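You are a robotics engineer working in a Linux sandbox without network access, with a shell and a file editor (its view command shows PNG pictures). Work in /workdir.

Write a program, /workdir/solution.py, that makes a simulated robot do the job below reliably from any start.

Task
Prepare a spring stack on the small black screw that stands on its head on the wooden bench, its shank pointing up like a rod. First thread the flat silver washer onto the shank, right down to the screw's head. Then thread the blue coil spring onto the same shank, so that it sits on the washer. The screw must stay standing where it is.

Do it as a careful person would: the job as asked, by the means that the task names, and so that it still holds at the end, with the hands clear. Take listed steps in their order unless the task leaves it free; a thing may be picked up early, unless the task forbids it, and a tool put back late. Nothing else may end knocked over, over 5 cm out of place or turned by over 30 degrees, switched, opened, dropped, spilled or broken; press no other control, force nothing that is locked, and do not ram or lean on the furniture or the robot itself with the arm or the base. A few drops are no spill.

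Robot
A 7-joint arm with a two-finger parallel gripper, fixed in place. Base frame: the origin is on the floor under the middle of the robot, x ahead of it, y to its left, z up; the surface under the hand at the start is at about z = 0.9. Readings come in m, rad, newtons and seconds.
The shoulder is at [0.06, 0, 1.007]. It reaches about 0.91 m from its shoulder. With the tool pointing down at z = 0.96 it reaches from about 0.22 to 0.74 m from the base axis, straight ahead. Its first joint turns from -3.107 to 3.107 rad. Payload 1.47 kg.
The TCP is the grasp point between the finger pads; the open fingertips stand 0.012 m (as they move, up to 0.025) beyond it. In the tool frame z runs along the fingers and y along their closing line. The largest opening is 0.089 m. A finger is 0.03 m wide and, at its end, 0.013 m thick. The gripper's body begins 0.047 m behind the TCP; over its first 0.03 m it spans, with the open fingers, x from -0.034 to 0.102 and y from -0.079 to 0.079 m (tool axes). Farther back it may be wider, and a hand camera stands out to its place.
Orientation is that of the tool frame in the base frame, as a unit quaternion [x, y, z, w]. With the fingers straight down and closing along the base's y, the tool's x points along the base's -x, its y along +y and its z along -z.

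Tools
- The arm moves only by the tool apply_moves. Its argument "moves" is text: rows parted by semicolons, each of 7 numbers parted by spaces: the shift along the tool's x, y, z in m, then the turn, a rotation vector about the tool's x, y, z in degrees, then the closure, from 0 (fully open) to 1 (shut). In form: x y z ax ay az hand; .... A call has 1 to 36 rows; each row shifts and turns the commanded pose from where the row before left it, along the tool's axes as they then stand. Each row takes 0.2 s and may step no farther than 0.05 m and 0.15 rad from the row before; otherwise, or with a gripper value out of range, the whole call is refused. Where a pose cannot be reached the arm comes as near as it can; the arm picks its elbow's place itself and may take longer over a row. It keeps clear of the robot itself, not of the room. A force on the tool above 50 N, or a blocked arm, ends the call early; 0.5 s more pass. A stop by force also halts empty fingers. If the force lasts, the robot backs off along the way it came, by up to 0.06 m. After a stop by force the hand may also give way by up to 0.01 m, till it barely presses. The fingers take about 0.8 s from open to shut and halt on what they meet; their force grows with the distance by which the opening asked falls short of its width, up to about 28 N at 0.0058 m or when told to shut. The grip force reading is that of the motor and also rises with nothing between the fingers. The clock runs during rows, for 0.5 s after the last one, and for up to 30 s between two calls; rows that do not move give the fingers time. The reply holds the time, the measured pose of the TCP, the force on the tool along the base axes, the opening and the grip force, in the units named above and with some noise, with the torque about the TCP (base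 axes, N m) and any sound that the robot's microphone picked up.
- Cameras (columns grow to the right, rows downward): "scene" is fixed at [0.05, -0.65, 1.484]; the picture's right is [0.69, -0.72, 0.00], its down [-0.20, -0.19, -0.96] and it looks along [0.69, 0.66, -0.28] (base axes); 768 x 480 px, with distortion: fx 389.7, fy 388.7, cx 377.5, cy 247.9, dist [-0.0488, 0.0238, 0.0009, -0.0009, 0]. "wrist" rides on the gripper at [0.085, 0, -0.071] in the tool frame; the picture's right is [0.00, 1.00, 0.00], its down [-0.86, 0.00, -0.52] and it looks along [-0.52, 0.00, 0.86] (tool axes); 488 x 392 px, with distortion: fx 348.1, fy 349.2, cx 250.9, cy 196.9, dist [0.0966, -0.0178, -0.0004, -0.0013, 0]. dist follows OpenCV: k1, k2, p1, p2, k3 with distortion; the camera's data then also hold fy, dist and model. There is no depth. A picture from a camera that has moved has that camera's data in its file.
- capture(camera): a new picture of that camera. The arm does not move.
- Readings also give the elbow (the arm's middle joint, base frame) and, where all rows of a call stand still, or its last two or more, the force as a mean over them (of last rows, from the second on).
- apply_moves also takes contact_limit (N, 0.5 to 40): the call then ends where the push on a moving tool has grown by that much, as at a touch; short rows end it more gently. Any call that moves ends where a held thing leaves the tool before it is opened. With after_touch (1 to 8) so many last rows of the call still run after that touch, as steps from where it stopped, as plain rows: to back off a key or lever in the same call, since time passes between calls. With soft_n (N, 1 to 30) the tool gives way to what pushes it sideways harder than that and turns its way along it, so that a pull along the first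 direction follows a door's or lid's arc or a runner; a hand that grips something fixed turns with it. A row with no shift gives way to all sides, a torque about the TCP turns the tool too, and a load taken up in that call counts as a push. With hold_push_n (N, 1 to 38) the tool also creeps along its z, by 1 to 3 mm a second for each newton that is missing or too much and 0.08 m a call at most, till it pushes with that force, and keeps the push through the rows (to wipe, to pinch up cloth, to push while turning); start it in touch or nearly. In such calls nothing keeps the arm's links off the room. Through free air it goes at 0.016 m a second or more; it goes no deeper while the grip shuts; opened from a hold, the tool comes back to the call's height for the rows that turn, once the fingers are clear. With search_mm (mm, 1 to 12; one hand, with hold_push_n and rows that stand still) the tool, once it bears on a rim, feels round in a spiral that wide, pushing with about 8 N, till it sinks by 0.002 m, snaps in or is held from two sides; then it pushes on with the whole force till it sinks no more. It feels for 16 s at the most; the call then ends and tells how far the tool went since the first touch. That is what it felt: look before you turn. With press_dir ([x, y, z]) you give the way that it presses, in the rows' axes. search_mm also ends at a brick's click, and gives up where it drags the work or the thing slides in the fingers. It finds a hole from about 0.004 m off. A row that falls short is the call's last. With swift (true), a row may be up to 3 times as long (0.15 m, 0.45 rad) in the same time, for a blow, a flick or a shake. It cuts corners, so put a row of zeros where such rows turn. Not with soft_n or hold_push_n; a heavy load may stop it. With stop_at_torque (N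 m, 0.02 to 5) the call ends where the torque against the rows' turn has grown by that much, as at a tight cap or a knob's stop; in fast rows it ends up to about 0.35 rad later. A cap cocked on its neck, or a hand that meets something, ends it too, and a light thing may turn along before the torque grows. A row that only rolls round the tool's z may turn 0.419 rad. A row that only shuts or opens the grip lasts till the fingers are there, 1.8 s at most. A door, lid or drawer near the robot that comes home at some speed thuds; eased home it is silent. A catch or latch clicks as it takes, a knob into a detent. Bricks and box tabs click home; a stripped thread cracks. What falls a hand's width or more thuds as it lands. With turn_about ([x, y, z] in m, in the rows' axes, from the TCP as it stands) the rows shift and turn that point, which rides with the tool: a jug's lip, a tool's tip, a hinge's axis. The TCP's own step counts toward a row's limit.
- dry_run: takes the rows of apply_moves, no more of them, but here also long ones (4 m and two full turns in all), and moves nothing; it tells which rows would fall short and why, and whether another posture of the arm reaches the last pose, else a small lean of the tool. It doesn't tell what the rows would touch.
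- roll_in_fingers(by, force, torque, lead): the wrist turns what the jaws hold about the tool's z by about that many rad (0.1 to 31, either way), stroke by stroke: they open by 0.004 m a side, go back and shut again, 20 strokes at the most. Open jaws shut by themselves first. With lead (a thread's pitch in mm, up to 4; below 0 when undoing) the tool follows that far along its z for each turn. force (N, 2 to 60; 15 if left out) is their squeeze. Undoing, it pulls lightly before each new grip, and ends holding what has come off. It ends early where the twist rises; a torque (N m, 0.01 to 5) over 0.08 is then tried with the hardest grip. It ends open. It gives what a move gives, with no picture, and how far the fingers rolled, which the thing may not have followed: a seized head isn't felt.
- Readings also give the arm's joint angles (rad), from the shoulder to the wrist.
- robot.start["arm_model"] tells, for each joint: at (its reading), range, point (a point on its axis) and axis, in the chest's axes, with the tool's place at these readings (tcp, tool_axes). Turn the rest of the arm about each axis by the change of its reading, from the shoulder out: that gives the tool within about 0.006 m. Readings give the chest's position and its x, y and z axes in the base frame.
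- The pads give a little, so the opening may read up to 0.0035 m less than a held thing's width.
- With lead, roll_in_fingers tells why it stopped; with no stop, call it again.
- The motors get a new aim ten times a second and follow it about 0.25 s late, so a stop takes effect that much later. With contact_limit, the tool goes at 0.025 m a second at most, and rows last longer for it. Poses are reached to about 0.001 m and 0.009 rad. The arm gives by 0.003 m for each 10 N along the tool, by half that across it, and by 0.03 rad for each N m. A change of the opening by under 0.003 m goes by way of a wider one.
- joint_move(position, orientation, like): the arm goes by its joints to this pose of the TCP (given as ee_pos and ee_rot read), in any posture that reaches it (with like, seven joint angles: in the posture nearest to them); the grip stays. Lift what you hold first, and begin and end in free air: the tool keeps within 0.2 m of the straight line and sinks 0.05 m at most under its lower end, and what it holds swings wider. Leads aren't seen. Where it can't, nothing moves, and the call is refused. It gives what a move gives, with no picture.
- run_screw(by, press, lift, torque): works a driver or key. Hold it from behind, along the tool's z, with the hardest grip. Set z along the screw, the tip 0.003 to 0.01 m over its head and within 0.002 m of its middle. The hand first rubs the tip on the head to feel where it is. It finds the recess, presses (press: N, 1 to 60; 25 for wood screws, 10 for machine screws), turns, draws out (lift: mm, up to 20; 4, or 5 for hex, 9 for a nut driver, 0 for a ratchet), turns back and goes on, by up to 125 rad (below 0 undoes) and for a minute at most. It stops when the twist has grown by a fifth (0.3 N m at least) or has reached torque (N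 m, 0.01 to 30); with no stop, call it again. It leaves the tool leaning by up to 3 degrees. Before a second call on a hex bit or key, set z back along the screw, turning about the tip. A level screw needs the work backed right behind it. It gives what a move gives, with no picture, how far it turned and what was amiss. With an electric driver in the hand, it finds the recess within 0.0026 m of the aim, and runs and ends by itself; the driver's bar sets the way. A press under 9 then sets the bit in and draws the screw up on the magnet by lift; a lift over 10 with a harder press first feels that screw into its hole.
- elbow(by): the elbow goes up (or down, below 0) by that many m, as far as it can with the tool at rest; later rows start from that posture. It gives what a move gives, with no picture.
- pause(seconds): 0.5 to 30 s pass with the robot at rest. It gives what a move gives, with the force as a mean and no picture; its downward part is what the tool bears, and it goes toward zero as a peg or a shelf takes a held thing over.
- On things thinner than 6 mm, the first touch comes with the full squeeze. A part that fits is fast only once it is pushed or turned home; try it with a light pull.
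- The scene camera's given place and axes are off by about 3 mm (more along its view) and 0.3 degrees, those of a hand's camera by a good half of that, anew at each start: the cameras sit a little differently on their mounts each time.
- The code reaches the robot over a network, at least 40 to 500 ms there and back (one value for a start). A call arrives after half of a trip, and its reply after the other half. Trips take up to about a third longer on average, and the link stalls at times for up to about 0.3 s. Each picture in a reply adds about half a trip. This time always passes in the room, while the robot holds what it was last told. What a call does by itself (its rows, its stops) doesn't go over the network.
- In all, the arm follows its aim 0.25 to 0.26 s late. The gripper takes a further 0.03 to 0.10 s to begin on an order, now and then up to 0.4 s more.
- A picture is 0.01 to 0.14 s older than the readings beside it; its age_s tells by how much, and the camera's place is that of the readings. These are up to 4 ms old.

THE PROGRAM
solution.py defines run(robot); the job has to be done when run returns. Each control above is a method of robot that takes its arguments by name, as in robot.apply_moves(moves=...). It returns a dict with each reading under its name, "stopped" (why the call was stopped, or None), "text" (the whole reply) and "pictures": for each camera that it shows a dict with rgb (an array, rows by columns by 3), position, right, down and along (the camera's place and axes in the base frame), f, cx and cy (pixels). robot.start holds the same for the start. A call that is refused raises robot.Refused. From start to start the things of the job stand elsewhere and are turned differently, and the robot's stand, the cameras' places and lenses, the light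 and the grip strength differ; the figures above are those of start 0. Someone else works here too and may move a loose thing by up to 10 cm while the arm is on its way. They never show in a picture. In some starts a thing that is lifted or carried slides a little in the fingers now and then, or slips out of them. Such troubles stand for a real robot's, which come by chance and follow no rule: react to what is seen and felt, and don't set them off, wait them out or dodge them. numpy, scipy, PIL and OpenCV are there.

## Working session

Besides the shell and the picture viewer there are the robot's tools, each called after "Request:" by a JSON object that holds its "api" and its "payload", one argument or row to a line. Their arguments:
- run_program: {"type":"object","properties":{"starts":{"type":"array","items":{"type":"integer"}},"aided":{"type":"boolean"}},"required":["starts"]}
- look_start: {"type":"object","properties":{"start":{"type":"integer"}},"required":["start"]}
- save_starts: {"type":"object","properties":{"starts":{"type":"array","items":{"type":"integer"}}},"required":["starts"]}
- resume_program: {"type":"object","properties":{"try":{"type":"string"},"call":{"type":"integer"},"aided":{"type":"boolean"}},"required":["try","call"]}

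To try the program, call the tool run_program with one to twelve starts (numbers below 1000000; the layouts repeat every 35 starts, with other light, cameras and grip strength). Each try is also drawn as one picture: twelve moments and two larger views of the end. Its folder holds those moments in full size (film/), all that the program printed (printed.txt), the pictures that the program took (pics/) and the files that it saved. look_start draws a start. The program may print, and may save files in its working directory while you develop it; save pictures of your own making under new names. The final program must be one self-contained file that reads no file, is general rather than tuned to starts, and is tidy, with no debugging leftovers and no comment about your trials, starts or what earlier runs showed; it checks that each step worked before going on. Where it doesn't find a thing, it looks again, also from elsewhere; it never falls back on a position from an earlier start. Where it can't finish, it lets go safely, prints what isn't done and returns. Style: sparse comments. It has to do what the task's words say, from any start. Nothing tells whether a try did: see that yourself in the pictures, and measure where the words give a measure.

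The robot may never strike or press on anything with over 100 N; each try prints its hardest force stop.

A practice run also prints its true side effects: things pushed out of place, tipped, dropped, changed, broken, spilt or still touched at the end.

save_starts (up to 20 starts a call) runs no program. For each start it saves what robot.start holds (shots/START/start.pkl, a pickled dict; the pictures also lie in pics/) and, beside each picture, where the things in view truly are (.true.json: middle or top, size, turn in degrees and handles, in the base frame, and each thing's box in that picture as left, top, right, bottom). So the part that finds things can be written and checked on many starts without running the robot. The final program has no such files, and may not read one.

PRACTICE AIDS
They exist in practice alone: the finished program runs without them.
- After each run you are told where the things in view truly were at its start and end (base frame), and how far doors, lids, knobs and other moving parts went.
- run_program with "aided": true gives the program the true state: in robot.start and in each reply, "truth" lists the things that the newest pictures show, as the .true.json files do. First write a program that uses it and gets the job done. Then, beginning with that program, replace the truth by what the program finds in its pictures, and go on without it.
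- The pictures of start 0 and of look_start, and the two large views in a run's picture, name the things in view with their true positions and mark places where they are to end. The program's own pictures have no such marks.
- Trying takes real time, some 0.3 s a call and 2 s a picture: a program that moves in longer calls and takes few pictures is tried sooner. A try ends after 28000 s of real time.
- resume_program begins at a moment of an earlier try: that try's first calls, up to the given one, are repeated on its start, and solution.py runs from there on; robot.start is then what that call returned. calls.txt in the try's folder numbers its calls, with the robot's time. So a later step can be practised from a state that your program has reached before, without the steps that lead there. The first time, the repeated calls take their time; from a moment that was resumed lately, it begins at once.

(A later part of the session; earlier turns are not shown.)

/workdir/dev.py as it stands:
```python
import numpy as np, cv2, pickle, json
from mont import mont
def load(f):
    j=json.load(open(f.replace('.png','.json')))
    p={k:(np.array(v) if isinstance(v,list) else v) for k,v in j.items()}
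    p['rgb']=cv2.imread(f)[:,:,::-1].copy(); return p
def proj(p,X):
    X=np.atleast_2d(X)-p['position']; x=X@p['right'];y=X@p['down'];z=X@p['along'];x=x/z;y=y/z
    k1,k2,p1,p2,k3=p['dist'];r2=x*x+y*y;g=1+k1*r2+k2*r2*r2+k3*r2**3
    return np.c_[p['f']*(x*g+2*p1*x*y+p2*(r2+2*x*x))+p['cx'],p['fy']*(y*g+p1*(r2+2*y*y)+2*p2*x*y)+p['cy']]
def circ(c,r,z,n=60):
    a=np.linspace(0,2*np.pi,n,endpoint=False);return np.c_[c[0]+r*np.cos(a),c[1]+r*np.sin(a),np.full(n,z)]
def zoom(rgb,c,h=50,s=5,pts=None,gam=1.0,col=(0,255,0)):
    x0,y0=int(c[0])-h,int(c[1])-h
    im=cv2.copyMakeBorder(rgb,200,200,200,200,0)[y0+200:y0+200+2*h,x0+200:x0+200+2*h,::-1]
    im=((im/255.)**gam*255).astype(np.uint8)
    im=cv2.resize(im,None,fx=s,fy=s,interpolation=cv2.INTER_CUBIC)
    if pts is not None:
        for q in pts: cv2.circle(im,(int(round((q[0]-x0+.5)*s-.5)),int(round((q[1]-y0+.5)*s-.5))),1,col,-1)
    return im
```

```bash
cd /workdir && cat src/c_job.py
```

```text
TRAVEL = BENCH + 0.14
TALLEST = 0.065                # of the things within reach
LOW = 0.022                    # a part is carried low where it can be, so that it can't fall far
SPREAD = 0.038                 # opening around a part
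ASIDE = 0.055                  # distance from the screw at which a held part is lined up
SLIDE = 0.018                  # by which the spring may sink in the fingers
GRASPS = {WASHER: TIP, SPRING: 0.034}
SQUEEZES = {WASHER: 0.021, SPRING: 0.017}      # a hard squeeze pops the washer out of the fingertips
HOVERS = {WASHER: SHANK_TOP + 0.008, SPRING: SHANK_TOP + 0.004 + SLIDE}
SEATS = {WASHER: HEAD_TOP, SPRING: HEAD_TOP + WASHER.height}
NUDGES = 0.001 * np.array([(0, 0, 0), (0, 0, 0), (1, 0, 0), (-1, 0, 0), (0, 1, 0), (0, -1, 0)])
STEEP, FLAT = 0.42, -0.95      # the hand's leans before and after it stands a lying spring up

Stance = namedtuple('Stance', 'cost yaw lean shift')


class Unfinished(Exception):
    pass


def hand_points(opening, margin):
    """Points on the outside of the fingers, the gripper's body and the wrist, in the tool's frame."""
    points = []
    for z in np.arange(TIP + margin / 2, -0.047, -0.009):
        outer = opening / 2 + 0.013 + 0.4 * max(TIP - z, 0) + margin
        half = 0.015 + margin
        edge = [(x, outer) for x in np.linspace(-half, half, 6)]
        edge += [(x, y) for x in (-half, 0, half) for y in np.linspace(opening / 2, outer, 3, endpoint=False)]
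        points += [(x, side * y, z) for x, y in edge for side in (-1, 1)]
    points += [(x, y, -0.047 + margin / 3) for x in np.linspace(-0.034 - margin, 0.102 + margin, 10)
               for y in np.linspace(-0.079 - margin, 0.079 + margin, 11)]
    points += [(-0.04 - margin, y, z) for y in np.linspace(-0.05, 0.05, 7) for z in np.linspace(-0.06, -0.2, 10)]
    return np.array(points)


class Job:
    def __init__(self, robot):
        self.robot = robot
        self.arm = Arm(robot)
        self.views = []
        self.hints = {'screw': [], 'washer': [], 'spring': []}
        self.places = []         # spots that are known to be on the bench
        self.last = {}           # where each part's foot was last
        self.screw = None
        self.stacked = []
        self.held = None
        self.grip = None
        self.grasp_view = None
        self.midplane = 0.0      # the tool's y at which the camera sees the middle between the fingers

    def picture(self):
        picture = self.robot.capture(camera='wrist')['pictures']['wrist']
        return View(picture, self.arm.tcp, self.arm.tool, self.arm.width)

    def look(self):
        """Take a picture with the empty hand, and note where loose parts seem to be."""
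        view = self.picture()
        self.views.append(view)
        for part in [SPRING] if self.stacked else [SCREW, WASHER, SPRING]:
            self.hints[part.name] = best_first(distinct(find(view, part) + self.hints[part.name]))
        return view

    def clutter(self, points, ignoring):
        """For each point: 0 if some picture looks through it to bare bench, 1 if taken, little if unseen."""
        flat = np.maximum(points.reshape(-1, 3), [-9, -9, BENCH + 0.002])
        cost = 0.01 * (flat[:, 2] < BENCH + TALLEST)
        for view in self.views[:6] + self.views[6:][-14:]:
            doubtful = np.flatnonzero(cost)
            uv = view.project(flat[doubtful])
            shown = view.shows(uv)
            column, row = np.rint(uv[shown]).astype(int).T
            cost[doubtful[shown]] = view.clutter[row, column]
        for part in (SCREW, WASHER, SPRING):
            for hint in self.hints[part.name]:
                if hint.quality > 0.75 and apart(hint.foot, ignoring) > 0.015:
                    near = np.linalg.norm(flat[:, :2] - hint.foot[:2], axis=1) < 0.014
                    cost[near & (flat[:, 2] < BENCH + part.height + 0.002)] = 1
        return cost.reshape(points.shape[:-1])

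    def stance(self, foot, stops, liked, lean=0.0, shifts=(0.0,), within=np.pi):
        """The yaw and the shift along its heading with which the hand has most room at a spot and can see it.

        stops lists the TCP's places there as (distance along the heading, height); liked is the best yaw.
        """
        options, places = [], []
        for yaw in liked + np.linspace(-within, within, 2 * int(np.ceil(within / 0.16)) + 1):
            for shift in shifts:
                points = [on_bench(foot, height) + (along + shift) * heading(yaw) for along, height in stops]
                if abs(twist(foot, yaw) + np.pi) < np.pi - 0.3 and all(self.arm.reaches(p, yaw, lean) for p in points):
                    options.append((yaw, lean, shift))
                    places.append(points)
        if not options:
            return None
        yaws, _, shifts = np.transpose(options)
        tools = np.array([frame(yaw, lean) for yaw in yaws])
        cost = 0.08 * np.abs(twist(foot, yaws) - twist(foot, liked)) + 30 * np.abs(shifts)
        cost += 2 * np.maximum(np.abs(twist(foot, yaws) + np.pi) - np.pi + 0.55, 0)
        sight = np.array([(0.085 * t, y, TIP - 0.12 * t) for t in np.linspace(0.25, 0.8, 12) for y in (-0.01, 0, 0.01)])
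        for points, weight in ((hand_points(SPREAD, 0.002), 3), (hand_points(SPREAD, 0.008), 0.8),
                               (hand_points(SPREAD, 0.018), 0.2), (sight, 0.7)):
            spread = np.array(places)[:, :, None] + np.einsum('kij,nj->kni', tools, points)[:, None]
            count = self.clutter(spread, foot).sum(axis=(1, 2))
            cost += weight * (np.minimum(count, 2) / 2 + count / 40)
        trace('stance', len(stops), cost.min(), twist(foot, options[cost.argmin()][0]), twist(foot, liked), *options[cost.argmin()][1:])
        return Stance(cost.min(), *options[cost.argmin()])

    def fly(self, position, yaw, lean=0.0, opening=SPREAD):
        """Take the empty hand to a pose, passing over everything on the bench."""
        arm = self.arm
        position = arm.within_reach(position, yaw, lean)
        if (apart(arm.aim, position) > 0.02 or abs(twist(position, yaw) - twist(arm.aim, arm.yaw)) > 0.1
                or abs(lean - arm.lean) > 0.1):
            arm.rise(TRAVEL)
            if abs(arm.swivel) > 0.9:
                trace('SWIVEL', arm.swivel)
                arm.move(arm.within_reach([*arm.aim[:2], BENCH + 0.3], arm.yaw), lean=0.0)
                arm.jump(arm.aim, arm.yaw)
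            arm.opening = opening
            arm.move(arm.within_reach([*position[:2], max(position[2], TRAVEL)], yaw, lean), yaw, lean)
        if np.linalg.norm(arm.aim - position) > 0.002 or arm.opening != opening:
            arm.opening = opening
            arm.move(position, yaw, lean, step=0.02)
        return np.linalg.norm(arm.tcp - position) < 0.006

    def vantages(self, last):
        """Poses from which to search: first about a part's last place, then over the whole bench."""
        if last is not None:
            for angle in (-0.6, -2.7):
                yield on_bench(last, 0.22), azimuth(last) + angle
        for radius, bearings, angle in ((0.47, (0.15, 0.6), -0.6), (0.33, (0.3,), -0.6), (0.47, (1.0, -0.3), -0.9),
                                        (0.55, (-0.1, 0.35, 0.8), -2.4), (0.3, (1.0, 0.0), -1.6)):
            for bearing in bearings:
                yield on_bench(SHOULDER + radius * heading(bearing), 0.32), bearing + angle

    def survey(self):
        poses = list(self.vantages(None))[:3]
        self.arm.jump(*poses[0])
        for pose in poses:
            self.fly(*pose, opening=OPEN)
            self.look()
        self.last = {name: hints[0].foot for name, hints in self.hints.items() if hints}

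    def locate(self, part):
        """Where the part rests on the bench, confirmed from close by."""
        vantages = self.vantages(self.last.get(part.name))
        refuted = []
        for _ in range(30):
            hints = [hint for hint in self.hints[part.name]
                     if sum(apart(hint.foot, spot) < 0.02 for spot in refuted) < (2 if hint.quality > 0.6 else 1)]
            if not hints:
                pose = next(vantages, None)
                if pose is None:
                    break
                self.fly(*pose, opening=OPEN)
                self.look()
                continue
            spot = hints[0].foot
            again = any(apart(spot, other) < 0.02 for other in refuted)
            stance = self.stance(spot, [(0, 0.05)], self.arm.yaw + again * np.pi / 2)
            self.forget(part, spot)
            self.fly(on_bench(spot, TRAVEL - BENCH), stance.yaw if stance else azimuth(spot) - 0.6, opening=OPEN)
            self.look()
            for hint in self.hints[part.name]:
                if apart(hint.foot, spot) < 0.022 and hint.quality > 0.7:
                    trace('located', part.name, hint.foot, hint.axis, hint.quality)
                    return hint
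            refuted.append(spot)
        raise Unfinished('the %s was not found' % part.name)

    def forget(self, part, spot):
        self.hints[part.name] = [hint for hint in self.hints[part.name] if apart(hint.foot, spot) > 0.022]

    def holding(self):
        return 0.0215 < self.arm.width < 0.027 and self.arm.squeeze > 2.5

    def take_hold(self, part, foot, axis):
        """Note how a part that has just been gripped sits in the hand. False if the fingers missed it."""
        arm = self.arm
        trace('grasp', arm.tcp, arm.width)
        if not self.holding():
            return False
        self.held, self.hints[part.name] = part, []
        x, _, z = (foot - arm.tcp) @ arm.tool
        self.grip = Fit(np.array([x, self.midplane, z]), unit(axis @ frame(arm.yaw, arm.lean) * [1, 0, 1]), 1.0)
        return True

    def threading_stance(self, part, liked, lean):
        top = HOVERS[part] + GRASPS[part]
        return self.stance(self.screw, [(0, SEATS[part] + GRASPS[part]), (0, top), (ASIDE, top)], liked, lean)

    def picking_stance(self, part, foot):
        """A stance for the grasp from which the wrist has little to turn on the way to the screw."""
        away = foot - self.screw
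        stops = [(0, GRASPS[part]), (0, GRASPS[part] + 0.015)]
        for lean in (0.0, -0.12, -0.24) if part is SPRING else (0.0,):
            plan = self.threading_stance(part, np.arctan2(away[1], away[0]), lean)
            liked = azimuth(foot) + twist(self.screw, plan.yaw) if plan else self.arm.yaw
            stance = self.stance(foot, stops, liked, lean, (0, -0.007, 0.007) if part is WASHER else (0,))
            if stance and (plan or part is WASHER):
                return stance
        return None

    def pick(self, part, foot, stance):
        """Grasp a part that stands on the bench. False if it has gone or the grasp failed."""
        arm = self.arm
        height = GRASPS[part]
        shift = stance.shift * heading(stance.yaw)
        if not self.fly(on_bench(foot, TIP + part.height + 0.03) + shift, stance.yaw, stance.lean):
            return False
        for gap in (0.01, None):
            fit = fit_standing(self.look(), part, foot, 0.006)
            trace('pick', part.name, fit.foot, fit.quality)
            if fit.quality < 0.5 or apart(fit.foot, foot) > 0.01:
                return False
            foot = fit.foot
            if gap:
                hover = on_bench(foot, TIP + part.height + gap) + shift
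                arm.move(arm.within_reach(hover, stance.yaw, stance.lean), step=0.01)
        if part is WASHER:
            # It is thin, so the fingertips have to bear on the bench while they close.
            arm.opening = 0.034
            arm.move(on_bench(foot, height + 0.003) + shift, step=0.003, contact_limit=2)
            if arm.lower(BENCH + height - 0.006, 0.0007) or arm.tcp[2] > BENCH + height + 0.004:
                return False
            arm.grip(arm.opening, rest=4, hold_push_n=14)
            for _ in range(3):
                if arm.grip(SQUEEZES[part], 5, hold_push_n=14):
                    break
        else:
            if not arm.move(on_bench(foot, height), step=0.004, contact_limit=2):
                return False
            arm.grip(SQUEEZES[part], 6)
        return self.take_hold(part, foot, UP)

    def rake(self, foot):
        """Draw a washer that is too far out for a grasp toward the base, with the edge of the leaning fingertips."""
        arm = self.arm
        stops = [(-0.025, 0.029), (-0.025, 0.045), (0.025, 0.029)]
        stance = self.stance(foot, stops, azimuth(foot) + np.pi, -0.42, within=0.8)
        if stance is None:
            raise Unfinished('the washer is out of reach')
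        start = foot - 0.025 * heading(stance.yaw)
        arrived = self.fly(on_bench(start, 0.045), stance.yaw, stance.lean, opening=0.012)
        if arrived and not arm.lower(BENCH + 0.022, 0.001) and arm.tcp[2] < BENCH + 0.034:
            arm.move(arm.aim + 0.05 * heading(stance.yaw), step=0.004, hold_push_n=4)
            arm.move(arm.aim + 0.003 * UP - 0.003 * heading(stance.yaw))
        trace('raked', arm.tcp)

    def free_spot(self, near, twists, lean, within):
        """A place and yaw for setting a part down. The bench is there between any two spots known to be on it."""
        spots = [a + t * (b - a) for a, b in combinations([self.screw] + self.places[:3], 2) for t in (0.3, 0.5, 0.75, 1)]
        options = []
        for spot in sorted(spots, key=lambda spot: apart(spot, near)):
            cost = self.clutter(spot + ring(0.015, 0.002, 12), self.screw).sum() / 4
            cost += 100 * max(0.055 - apart(spot, self.screw), 0)
            for angle in twists:
                stance = self.stance(spot, [(0, 0.034), (0, 0.06)], azimuth(spot) + angle, lean, within=within)
                if stance:
                    options.append((cost + stance.cost, stance.yaw, *spot))
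            if options and min(options)[0] < 0.5:
                break
        if not options:
            raise Unfinished('there is no room to set a part down')
        _, yaw, *spot = min(options)
        trace('spot', min(options)[0], np.array(spot), twist(spot, yaw))
        return np.array(spot), yaw

    def stand_up(self, lying):
        """Grasp a spring that lies on its side, tip the hand over and set the spring on its foot again.

        Where the hand has no room for that grasp, the spring is only laid down in a better place.
        """
        arm = self.arm
        # Its ends look alike, but it will have toppled away from where its foot was.
        footward = lying.axis * (1 if (self.last.get('spring', lying.foot) - lying.foot) @ lying.axis > 0 else -1)
        angle = np.arctan2(footward[1], footward[0])
        stops = [(-0.009, 0.0315), (-0.009, 0.05)]
        options = [(self.stance(lying.foot, stops, angle + flip, STEEP, within=0.32), flip) for flip in (0, np.pi)]
        options = [(stance.cost + 0.7 * flip, stance.yaw, flip) for stance, flip in options if stance]
        if not options:
            raise Unfinished('the spring lies out of reach')
        _, yaw, flip = min(options)
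        trace('standup', min(options)[0], twist(lying.foot, yaw), flip, (self.last['spring'] - lying.foot) @ footward)
        twists = (-np.pi / 2, -3 * np.pi / 2) if flip else (-np.pi, -0.7, 0.7 - 2 * np.pi)
        spot, final_yaw = self.free_spot(lying.foot, twists, STEEP if flip else FLAT, 0.48)

        place = on_bench(lying.foot, stops[0][1]) + stops[0][0] * heading(yaw)
        if not (self.fly(place + 0.035 * UP, yaw, STEEP, opening=0.046) and arm.move(place, step=0.004, contact_limit=2)):
            return
        arm.grip(SQUEEZES[SPRING], 8)
        axis = -heading(yaw + flip)
        foot = lying.foot - axis * SPRING.height / 2 + (0 if flip else SPRING.radius * UP)
        if not self.take_hold(SPRING, foot, axis):
            return
        if flip:
            self.put_down(spot, final_yaw, STEEP)
        elif self.carry(on_bench(spot, LOW + SPRING.radius), final_yaw, 0.0, SPRING.radius):
            self.put_down(spot, final_yaw, FLAT, SPRING.radius)

    def hand_for(self, point, yaw=None, lean=None):
        """The TCP that puts the held part's foot at a point."""
        arm = self.arm
        return point - frame(arm.yaw if yaw is None else yaw, arm.lean if lean is None else lean) @ self.grip.foot

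    def carry(self, point, yaw, lean, overhang=0.0):
        """Bring the held part's foot to a point, no higher above the bench than the way there needs."""
        arm = self.arm
        body = np.r_[hand_points(0.025, 0.008), self.grip.foot + ring(0.018, 0.008 + overhang, 12)]
        goal = self.hand_for(point, yaw, lean)
        for clearance in (LOW, SHANK_TOP + LOW, TALLEST + 0.015):
            foot = on_bench(point, clearance + overhang)
            level = max(self.hand_for(foot)[2], self.hand_for(foot, yaw, lean)[2], arm.aim[2])
            start = arm.within_reach([*arm.aim[:2], level], arm.yaw, arm.lean)
            end = arm.within_reach([*goal[:2], level], yaw, lean)
            swept = np.array([p + body @ frame(*angles).T for p, *angles in arm.path(start, end, yaw, lean, 0.008)])
            swept = swept[np.linalg.norm(swept[..., :2] - arm.aim[:2], axis=-1) > 0.028]
            blocked = (self.clutter(swept, arm.aim) > 0.5).sum()
            trace('carry', clearance, blocked)
            if blocked < 3:
                break
        if not (arm.rise(level, 0.01) and arm.move(end, yaw, lean, step=0.016)):
            return False
        return np.linalg.norm(goal - end) < 0.001 or arm.move(goal, step=0.008)

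    def put_down(self, spot, yaw, lean, overhang=0.0):
        """Set the held part on the bench, by touch."""
        if self.carry(on_bench(spot, LOW), yaw, lean, overhang) or self.holding():
            self.arm.lower(self.hand_for(on_bench(spot, -0.03))[2], 0.002)
        trace('down', self.arm.tcp + self.arm.tool @ self.grip.foot)

    def release(self):
        arm = self.arm
        if self.held:
            self.last[self.held.name] = arm.tcp + arm.tool @ self.grip.foot
            self.held = None
        arm.grip(max(arm.opening, SPREAD), 6)
        arm.rise(arm.aim[2] + 0.05, 0.008)

    def check_grip(self, view):
        """Bring the held part's place in the hand up to date. False if it can't be threaded like that."""
        if not self.holding():
            return False
        if self.held is SPRING:
            shifted = has_shifted(self.grasp_view, view, self.grip)
            self.grip = self.grip._replace(foot=self.grip.foot - shifted * SLIDE * self.grip.axis)
            return not shifted
        fit = fit_held_washer(view, self.grip)
        trace('held', fit.foot, np.arctan2(fit.axis[0], -fit.axis[2]), fit.quality)
        if fit.quality > 0.4:
            self.grip, self.midplane = self.grip._replace(foot=fit.foot), fit.foot[1]
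        return True

    def sight_screw(self, view):
        """Refit the screw's place to as much of it as the stacked washer and the held part leave in sight."""
        free = unhidden(view, self.held, view.tcp + view.tool @ self.grip.foot, view.tool @ self.grip.axis)
        base, top = view.project(np.array([self.screw, self.screw + SHANK_TOP * UP]))

        def select(uv, normal):
            return free(uv, normal) & (normal @ unit(top - base) > (-0.3 if self.stacked else -2))

        for reach in (0.005, 0.012):
            fit = fit_standing(view, SHANK if self.stacked else SCREW, self.screw, reach, select)
            trace('screw', fit.foot, fit.quality)
            if fit.quality > 0.6:
                self.screw = fit.foot
                return True
        return False

    def thread(self, part):
        """Lower the held part over the shank. True if it came to rest on its seat."""
        arm = self.arm
        liked = azimuth(self.screw) + twist(arm.aim, arm.yaw)
        stance = self.threading_stance(part, liked, arm.lean) or self.threading_stance(part, liked, arm.lean - 0.1)
        if stance is None:
            raise Unfinished('the screw is out of reach')
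        self.grasp_view = self.picture()
        if not self.carry(on_bench(self.screw, LOW) + ASIDE * heading(stance.yaw), stance.yaw, stance.lean):
            return False
        view = self.picture()
        if not self.check_grip(view) or not self.sight_screw(view):
            return False
        for nudge in NUDGES:
            hover = self.hand_for(on_bench(self.screw, HOVERS[part]))
            if not (arm.rise(hover[2], 0.008) and arm.move(hover, step=0.01)):
                return False
            view = self.picture()
            if not self.check_grip(view):
                return False
            if part is WASHER:
                self.sight_screw(view)
            arm.move(self.hand_for(on_bench(self.screw + nudge, SHANK_TOP + 0.003)), step=0.003, contact_limit=2)
            trace('off', arm.tcp + arm.tool @ self.grip.foot - self.screw)
            if self.holding():
                arm.lower(self.hand_for(on_bench(self.screw, SEATS[part] - 0.004))[2], 0.0008)
            trace('seat', arm.tcp + arm.tool @ self.grip.foot - self.screw)
            if not self.holding():
                return False
            if (arm.tcp + arm.tool @ self.grip.foot)[2] < BENCH + SEATS[part] + 0.008:
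                return True
        arm.rise(hover[2], 0.008)
        return False

    def is_seated(self, part):
        """Whether the part shows on its seat, seen from above the screw."""
        view = self.picture()
        select = unhidden(view, SHANK, self.screw, UP) if part is WASHER else None
        fit = fit_standing(view, part._replace(hole=0), self.screw + SEATS[part] * UP, 0.005, select)
        trace('seated', part.name, fit.foot - self.screw, fit.quality)
        return fit.quality > 0.55 and apart(fit.foot, self.screw) < 0.005

    def attempt(self, part, found):
        """Take the next step with a part that has been found."""
        arm = self.arm
        if found.axis[2] < 0.5:
            return self.stand_up(found)
        self.last[part.name] = found.foot
        self.places.append(found.foot)
        stance = self.picking_stance(part, found.foot)
        if stance is None and part is WASHER:
            return self.rake(found.foot)
        if stance is None:
            raise Unfinished('the spring or the screw is out of reach')
        if self.pick(part, found.foot, stance) and not self.thread(part) and self.holding():
            self.put_down(*self.free_spot(arm.aim, [twist(arm.aim, arm.yaw)], arm.lean, 0.64), arm.lean)

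    def stack(self, part):
        for _ in range(12):
            found = self.locate(part)
            if apart(found.foot, self.screw) < 0.018:
                if self.is_seated(part):
                    break
                raise Unfinished('the %s is caught on the screw' % part.name)
            self.attempt(part, found)
            self.release()
            if apart(self.arm.tcp, self.screw) < 0.02 and self.is_seated(part):
                break
            trace('retry', part.name, self.last[part.name])
            self.forget(part, found.foot)
            self.look()
        else:
            raise Unfinished('the %s is not on the screw' % part.name)
        self.stacked.append(part)
        self.hints[part.name] = []

    def work(self):
        self.survey()
        self.screw = self.locate(SCREW).foot
        self.stack(WASHER)
        self.stack(SPRING)

    def withdraw(self):
        """Set down what is still in the hand, and take the hand away."""
        arm = self.arm
        if self.held:
            if self.holding():
                self.put_down(self.places[-1], arm.yaw, arm.lean)
            self.release()
        arm.rise(TRAVEL + 0.04)


def run(robot):
    job = Job(robot)
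    try:
        job.work()
        print('The washer and the spring are on the screw.')
    except (Unfinished, robot.Refused) as reason:
        print('Not done:', reason)
    job.withdraw()
```

```bash
cd /workdir && ls && ls shots | tr '\n' ' ' && cat tr.py summ.py lg.py && python - <<'E'
import json,glob,numpy as np
for s in range(35):
    T={}
    for f in glob.glob(f'shots/{s}/pics/*.true.json'):
        d=json.load(open(f))
        for t in (d if isinstance(d,list) else d.get('things',[])):
            T[t['name']]=t
    if s==0: print(list(T), T[list(T)[0]])
E
grep -h '^grasp' */013_start*/trace.txt */012_start*/trace.txt 2>/dev/null | awk '{print $NF}' | sort | uniq -c | tr '\n' ';'
```

```text
base.py
build.py
cm.py
dev.py
exp.py
fit0.py
lg.py
mont.py
mv.py
pics
runs
shots
solution.py
src
start0
summ.py
t1.py
t2.py
t3.py
t4.py
t5.py
t6.py
t6b.py
t7.py
t8.py
t9.py
tdet.py
tr.py
v
0 1 10 11 12 13 14 15 16 17 18 19 2 20 21 22 23 24 25 26 27 28 29 3 30 31 32 33 34 4 5 6 7 8 9 import sys,re
pat=sys.argv[2] if len(sys.argv)>2 else '.'
lo=int(sys.argv[3]) if len(sys.argv)>3 else 0; hi=int(sys.argv[4]) if len(sys.argv)>4 else 10**9
for i,l in enumerate(open(f'runs/{sys.argv[1]}/trace.txt')):
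    if lo<=i<hi and re.search(pat,l):
        l=re.sub(r"; the commanded.*?\[",' [',l.strip()).replace("'",'').replace(', ',' ').replace('the force on the tool changed by as much as was asked','touch').replace('stopped in ','')
        l=re.sub(r'\(cap sc [^)]*\)','',l) if 'S' not in sys.argv[5:] else l
        print(i,re.sub(r'(\.\d\d)\d\d\b',r'\1',l)[:170])
import sys,glob,re
pat=sys.argv[2] if len(sys.argv)>2 else 'left the|retry|seat|carry|grasp'
for d in sorted(glob.glob(f'runs/{sys.argv[1]}*'),key=lambda d:int(d.split('start')[1].split('_')[0])):
    print('==',d,open(d+'/printed.txt').read().strip().replace('\n',' | ')[-200:])
    try:
        for l in open(d+'/trace.txt'):
            if re.search(pat,l): print('  ',re.sub(r"; the commanded.*?\[",' [',l.strip()).replace("'",'').replace(', ',' ')[:200])
    except FileNotFoundError: pass
import sys,pickle,glob,time,json
sys.path.insert(0,'/workdir')
from solution import *
from dev import zoom,mont
np.set_printoptions(precision=2,suppress=True,linewidth=200)
def log(run): return pickle.load(open(glob.glob(f'/workdir/runs/{run}/log.pkl')[0],'rb'))
def view(e): return View(e[1]['pictures']['wrist'],np.array(e[2]['ee_pos']),Rotation.from_quat(e[2]['ee_rot']).as_matrix(),e[2]['width'])
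def rgb(e): return e[1]['pictures']['wrist']['rgb']
def sheet(run,idx,cols=4,scale=0.8,out='v/a.png'):
    L=log(run);mont([rgb(L[i])[:,:,::-1].copy() for i in idx],out,cols,scale,idx)
['washer', 'cap screw', 'die spring', 'red shop rag'] {'name': 'washer', 'centre': [0.52, 0.284, 0.901], 'size': [0.024, 0.024, 0.003], 'yaw': 135.0, 'tilt': 0, 'foot_top_z': [0.9, 0.903], 'box': [249, 346, 257, 351]}
      1 0.0160;      1 0.0164;      2 0.0166;      1 0.0169;      1 0.0170;      3 0.0172;      2 0.0173;      1 0.0175;      2 0.0230;      2 0.0231;      1 0.0232;      2 0.0234;      1 0.0235;      1 0.0236;      2 0.0237;      2 0.0238;      4 0.0239;      6 0.0240;      3 0.0241;      4 0.0242;      5 0.0243;      2 0.0244;      3 0.0246;      7 0.0247;      6 0.0248;      3 0.0249;      3 0.0250;      1 0.0251;      1 0.0252;
```

```bash
cd /workdir && python - <<'E'
import json,glob,numpy as np
for s in range(35):
    T={}
    for f in glob.glob(f'shots/{s}/pics/*.true.json'):
        d=json.load(open(f))
        for t in (d if isinstance(d,list) else d.get('things',[])):
            T[t['name']]=t
    r=lambda n:np.hypot(T[n]['centre'][0]-0.06,T[n]['centre'][1])+0.06 if n in T else -1
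    d=lambda a,b:np.hypot(*(np.array(T[a]['centre'])-T[b]['centre'])[:2])*1000 if a in T and b in T else -1
    print(s,'r screw %.3f washer %.3f spring %.3f'%(r('cap screw'),r('washer'),r('die spring')),'d sw %.0f sp %.0f wp %.0f'%(d('cap screw','washer'),d('cap screw','die spring'),d('washer','die spring')),[n[:9] for n in T if n not in('washer','cap screw','die spring')])
E
grep -H -B1 '^grasp' runs/013_start*/trace.txt runs/012_start*/trace.txt | grep -A1 'pick spring' | grep grasp | awk '{print $NF}' | sort | uniq -c | tr '\n' ';'
```

```text
0 r screw 0.618 washer 0.601 spring 0.529 d sw 156 sp 100 wp 120 ['red shop ']
1 r screw 0.712 washer 0.728 spring 0.518 d sw 51 sp 229 wp 267 ['red shop ']
2 r screw 0.600 washer 0.671 spring 0.701 d sw 125 sp 108 wp 75 ['red shop ']
3 r screw 0.744 washer 0.774 spring 0.720 d sw 94 sp 127 wp 221 ['red shop ']
4 r screw 0.527 washer 0.602 spring 0.470 d sw 86 sp 178 wp 257 []
5 r screw 0.707 washer 0.682 spring 0.578 d sw 185 sp 174 wp 115 ['red shop ']
6 r screw 0.601 washer 0.644 spring 0.672 d sw 121 sp 73 wp 107 ['red shop ']
7 r screw 0.606 washer 0.719 spring 0.497 d sw 184 sp 213 wp 396 ['blue part', 'cracked r', 'green par']
8 r screw 0.636 washer 0.670 spring 0.689 d sw 119 sp 174 wp 288 ['red shop ']
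9 r screw 0.689 washer 0.684 spring 0.794 d sw 237 sp 119 wp 229 []
10 r screw 0.599 washer 0.659 spring 0.582 d sw 126 sp 392 wp 518 ['blue part']
11 r screw 0.632 washer 0.661 spring 0.523 d sw 220 sp 109 wp 238 ['red shop ']
12 r screw 0.657 washer 0.680 spring 0.751 d sw 81 sp 103 wp 82 []
13 r screw 0.708 washer 0.748 spring 0.690 d sw 219 sp 93 wp 132 ['cracked r', 'blue part']
14 r screw 0.647 washer 0.637 spring 0.573 d sw 59 sp 248 wp 295 []
15 r screw 0.615 washer 0.645 spring 0.401 d sw 141 sp 214 wp 262 []
16 r screw 0.563 washer 0.625 spring 0.521 d sw 119 sp 51 wp 165 ['red shop ']
17 r screw 0.619 washer 0.686 spring 0.542 d sw 173 sp 128 wp 149 ['red shop ', 'blue part']
18 r screw 0.609 washer 0.701 spring 0.706 d sw 170 sp 97 wp 161 ['blue part', 'cracked r']
19 r screw 0.600 washer 0.710 spring 0.547 d sw 228 sp 58 wp 231 ['red shop ']
20 r screw 0.552 washer 0.562 spring 0.571 d sw 107 sp 208 wp 314 ['red shop ']
21 r screw 0.597 washer 0.678 spring 0.598 d sw 136 sp 106 wp 80 ['red shop ']
22 r screw 0.513 washer 0.655 spring 0.374 d sw 158 sp 139 wp 284 ['blue part', 'cracked r']
23 r screw 0.679 washer 0.640 spring 0.351 d sw 216 sp 333 wp 303 ['red shop ', 'o-ring', 'route car', 'blue ink ']
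24 r screw 0.618 washer 0.595 spring 0.531 d sw 131 sp 106 wp 88 ['blue part']
25 r screw 0.645 washer 0.611 spring 0.396 d sw 118 sp 307 wp 233 ['red shop ']
26 r screw 0.586 washer 0.606 spring 0.488 d sw 138 sp 113 wp 136 ['cracked r', 'blue part', 'green par']
27 r screw 0.583 washer 0.626 spring 0.646 d sw 57 sp 151 wp 183 ['blue part', 'cracked r']
28 r screw 0.582 washer 0.590 spring 0.553 d sw 161 sp 51 wp 120 []
29 r screw 0.533 washer 0.552 spring 0.332 d sw 88 sp 229 wp 282 ['blue part', 'cracked r']
30 r screw 0.681 washer 0.735 spring 0.552 d sw 187 sp 266 wp 202 ['blue part', 'cracked r']
31 r screw 0.624 washer 0.687 spring 0.608 d sw 115 sp 60 wp 175 ['red shop ', 'blue part', 'cracked r']
32 r screw 0.608 washer 0.597 spring 0.544 d sw 146 sp 105 wp 76 ['red shop ']
33 r screw 0.596 washer 0.680 spring 0.361 d sw 179 sp 243 wp 368 ['red shop ']
34 r screw 0.578 washer 0.744 spring 0.548 d sw 233 sp 53 wp 286 ['cracked r', 'blue part']
      1 0.0160;      1 0.0164;      2 0.0166;      1 0.0169;      1 0.0170;      3 0.0172;      2 0.0173;      1 0.0175;      1 0.0238;      2 0.0239;      3 0.0240;      1 0.0241;      3 0.0242;      5 0.0243;      1 0.0244;      2 0.0246;      3 0.0247;      1 0.0248;      1 0.0249;      3 0.0250;      1 0.0251;
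```

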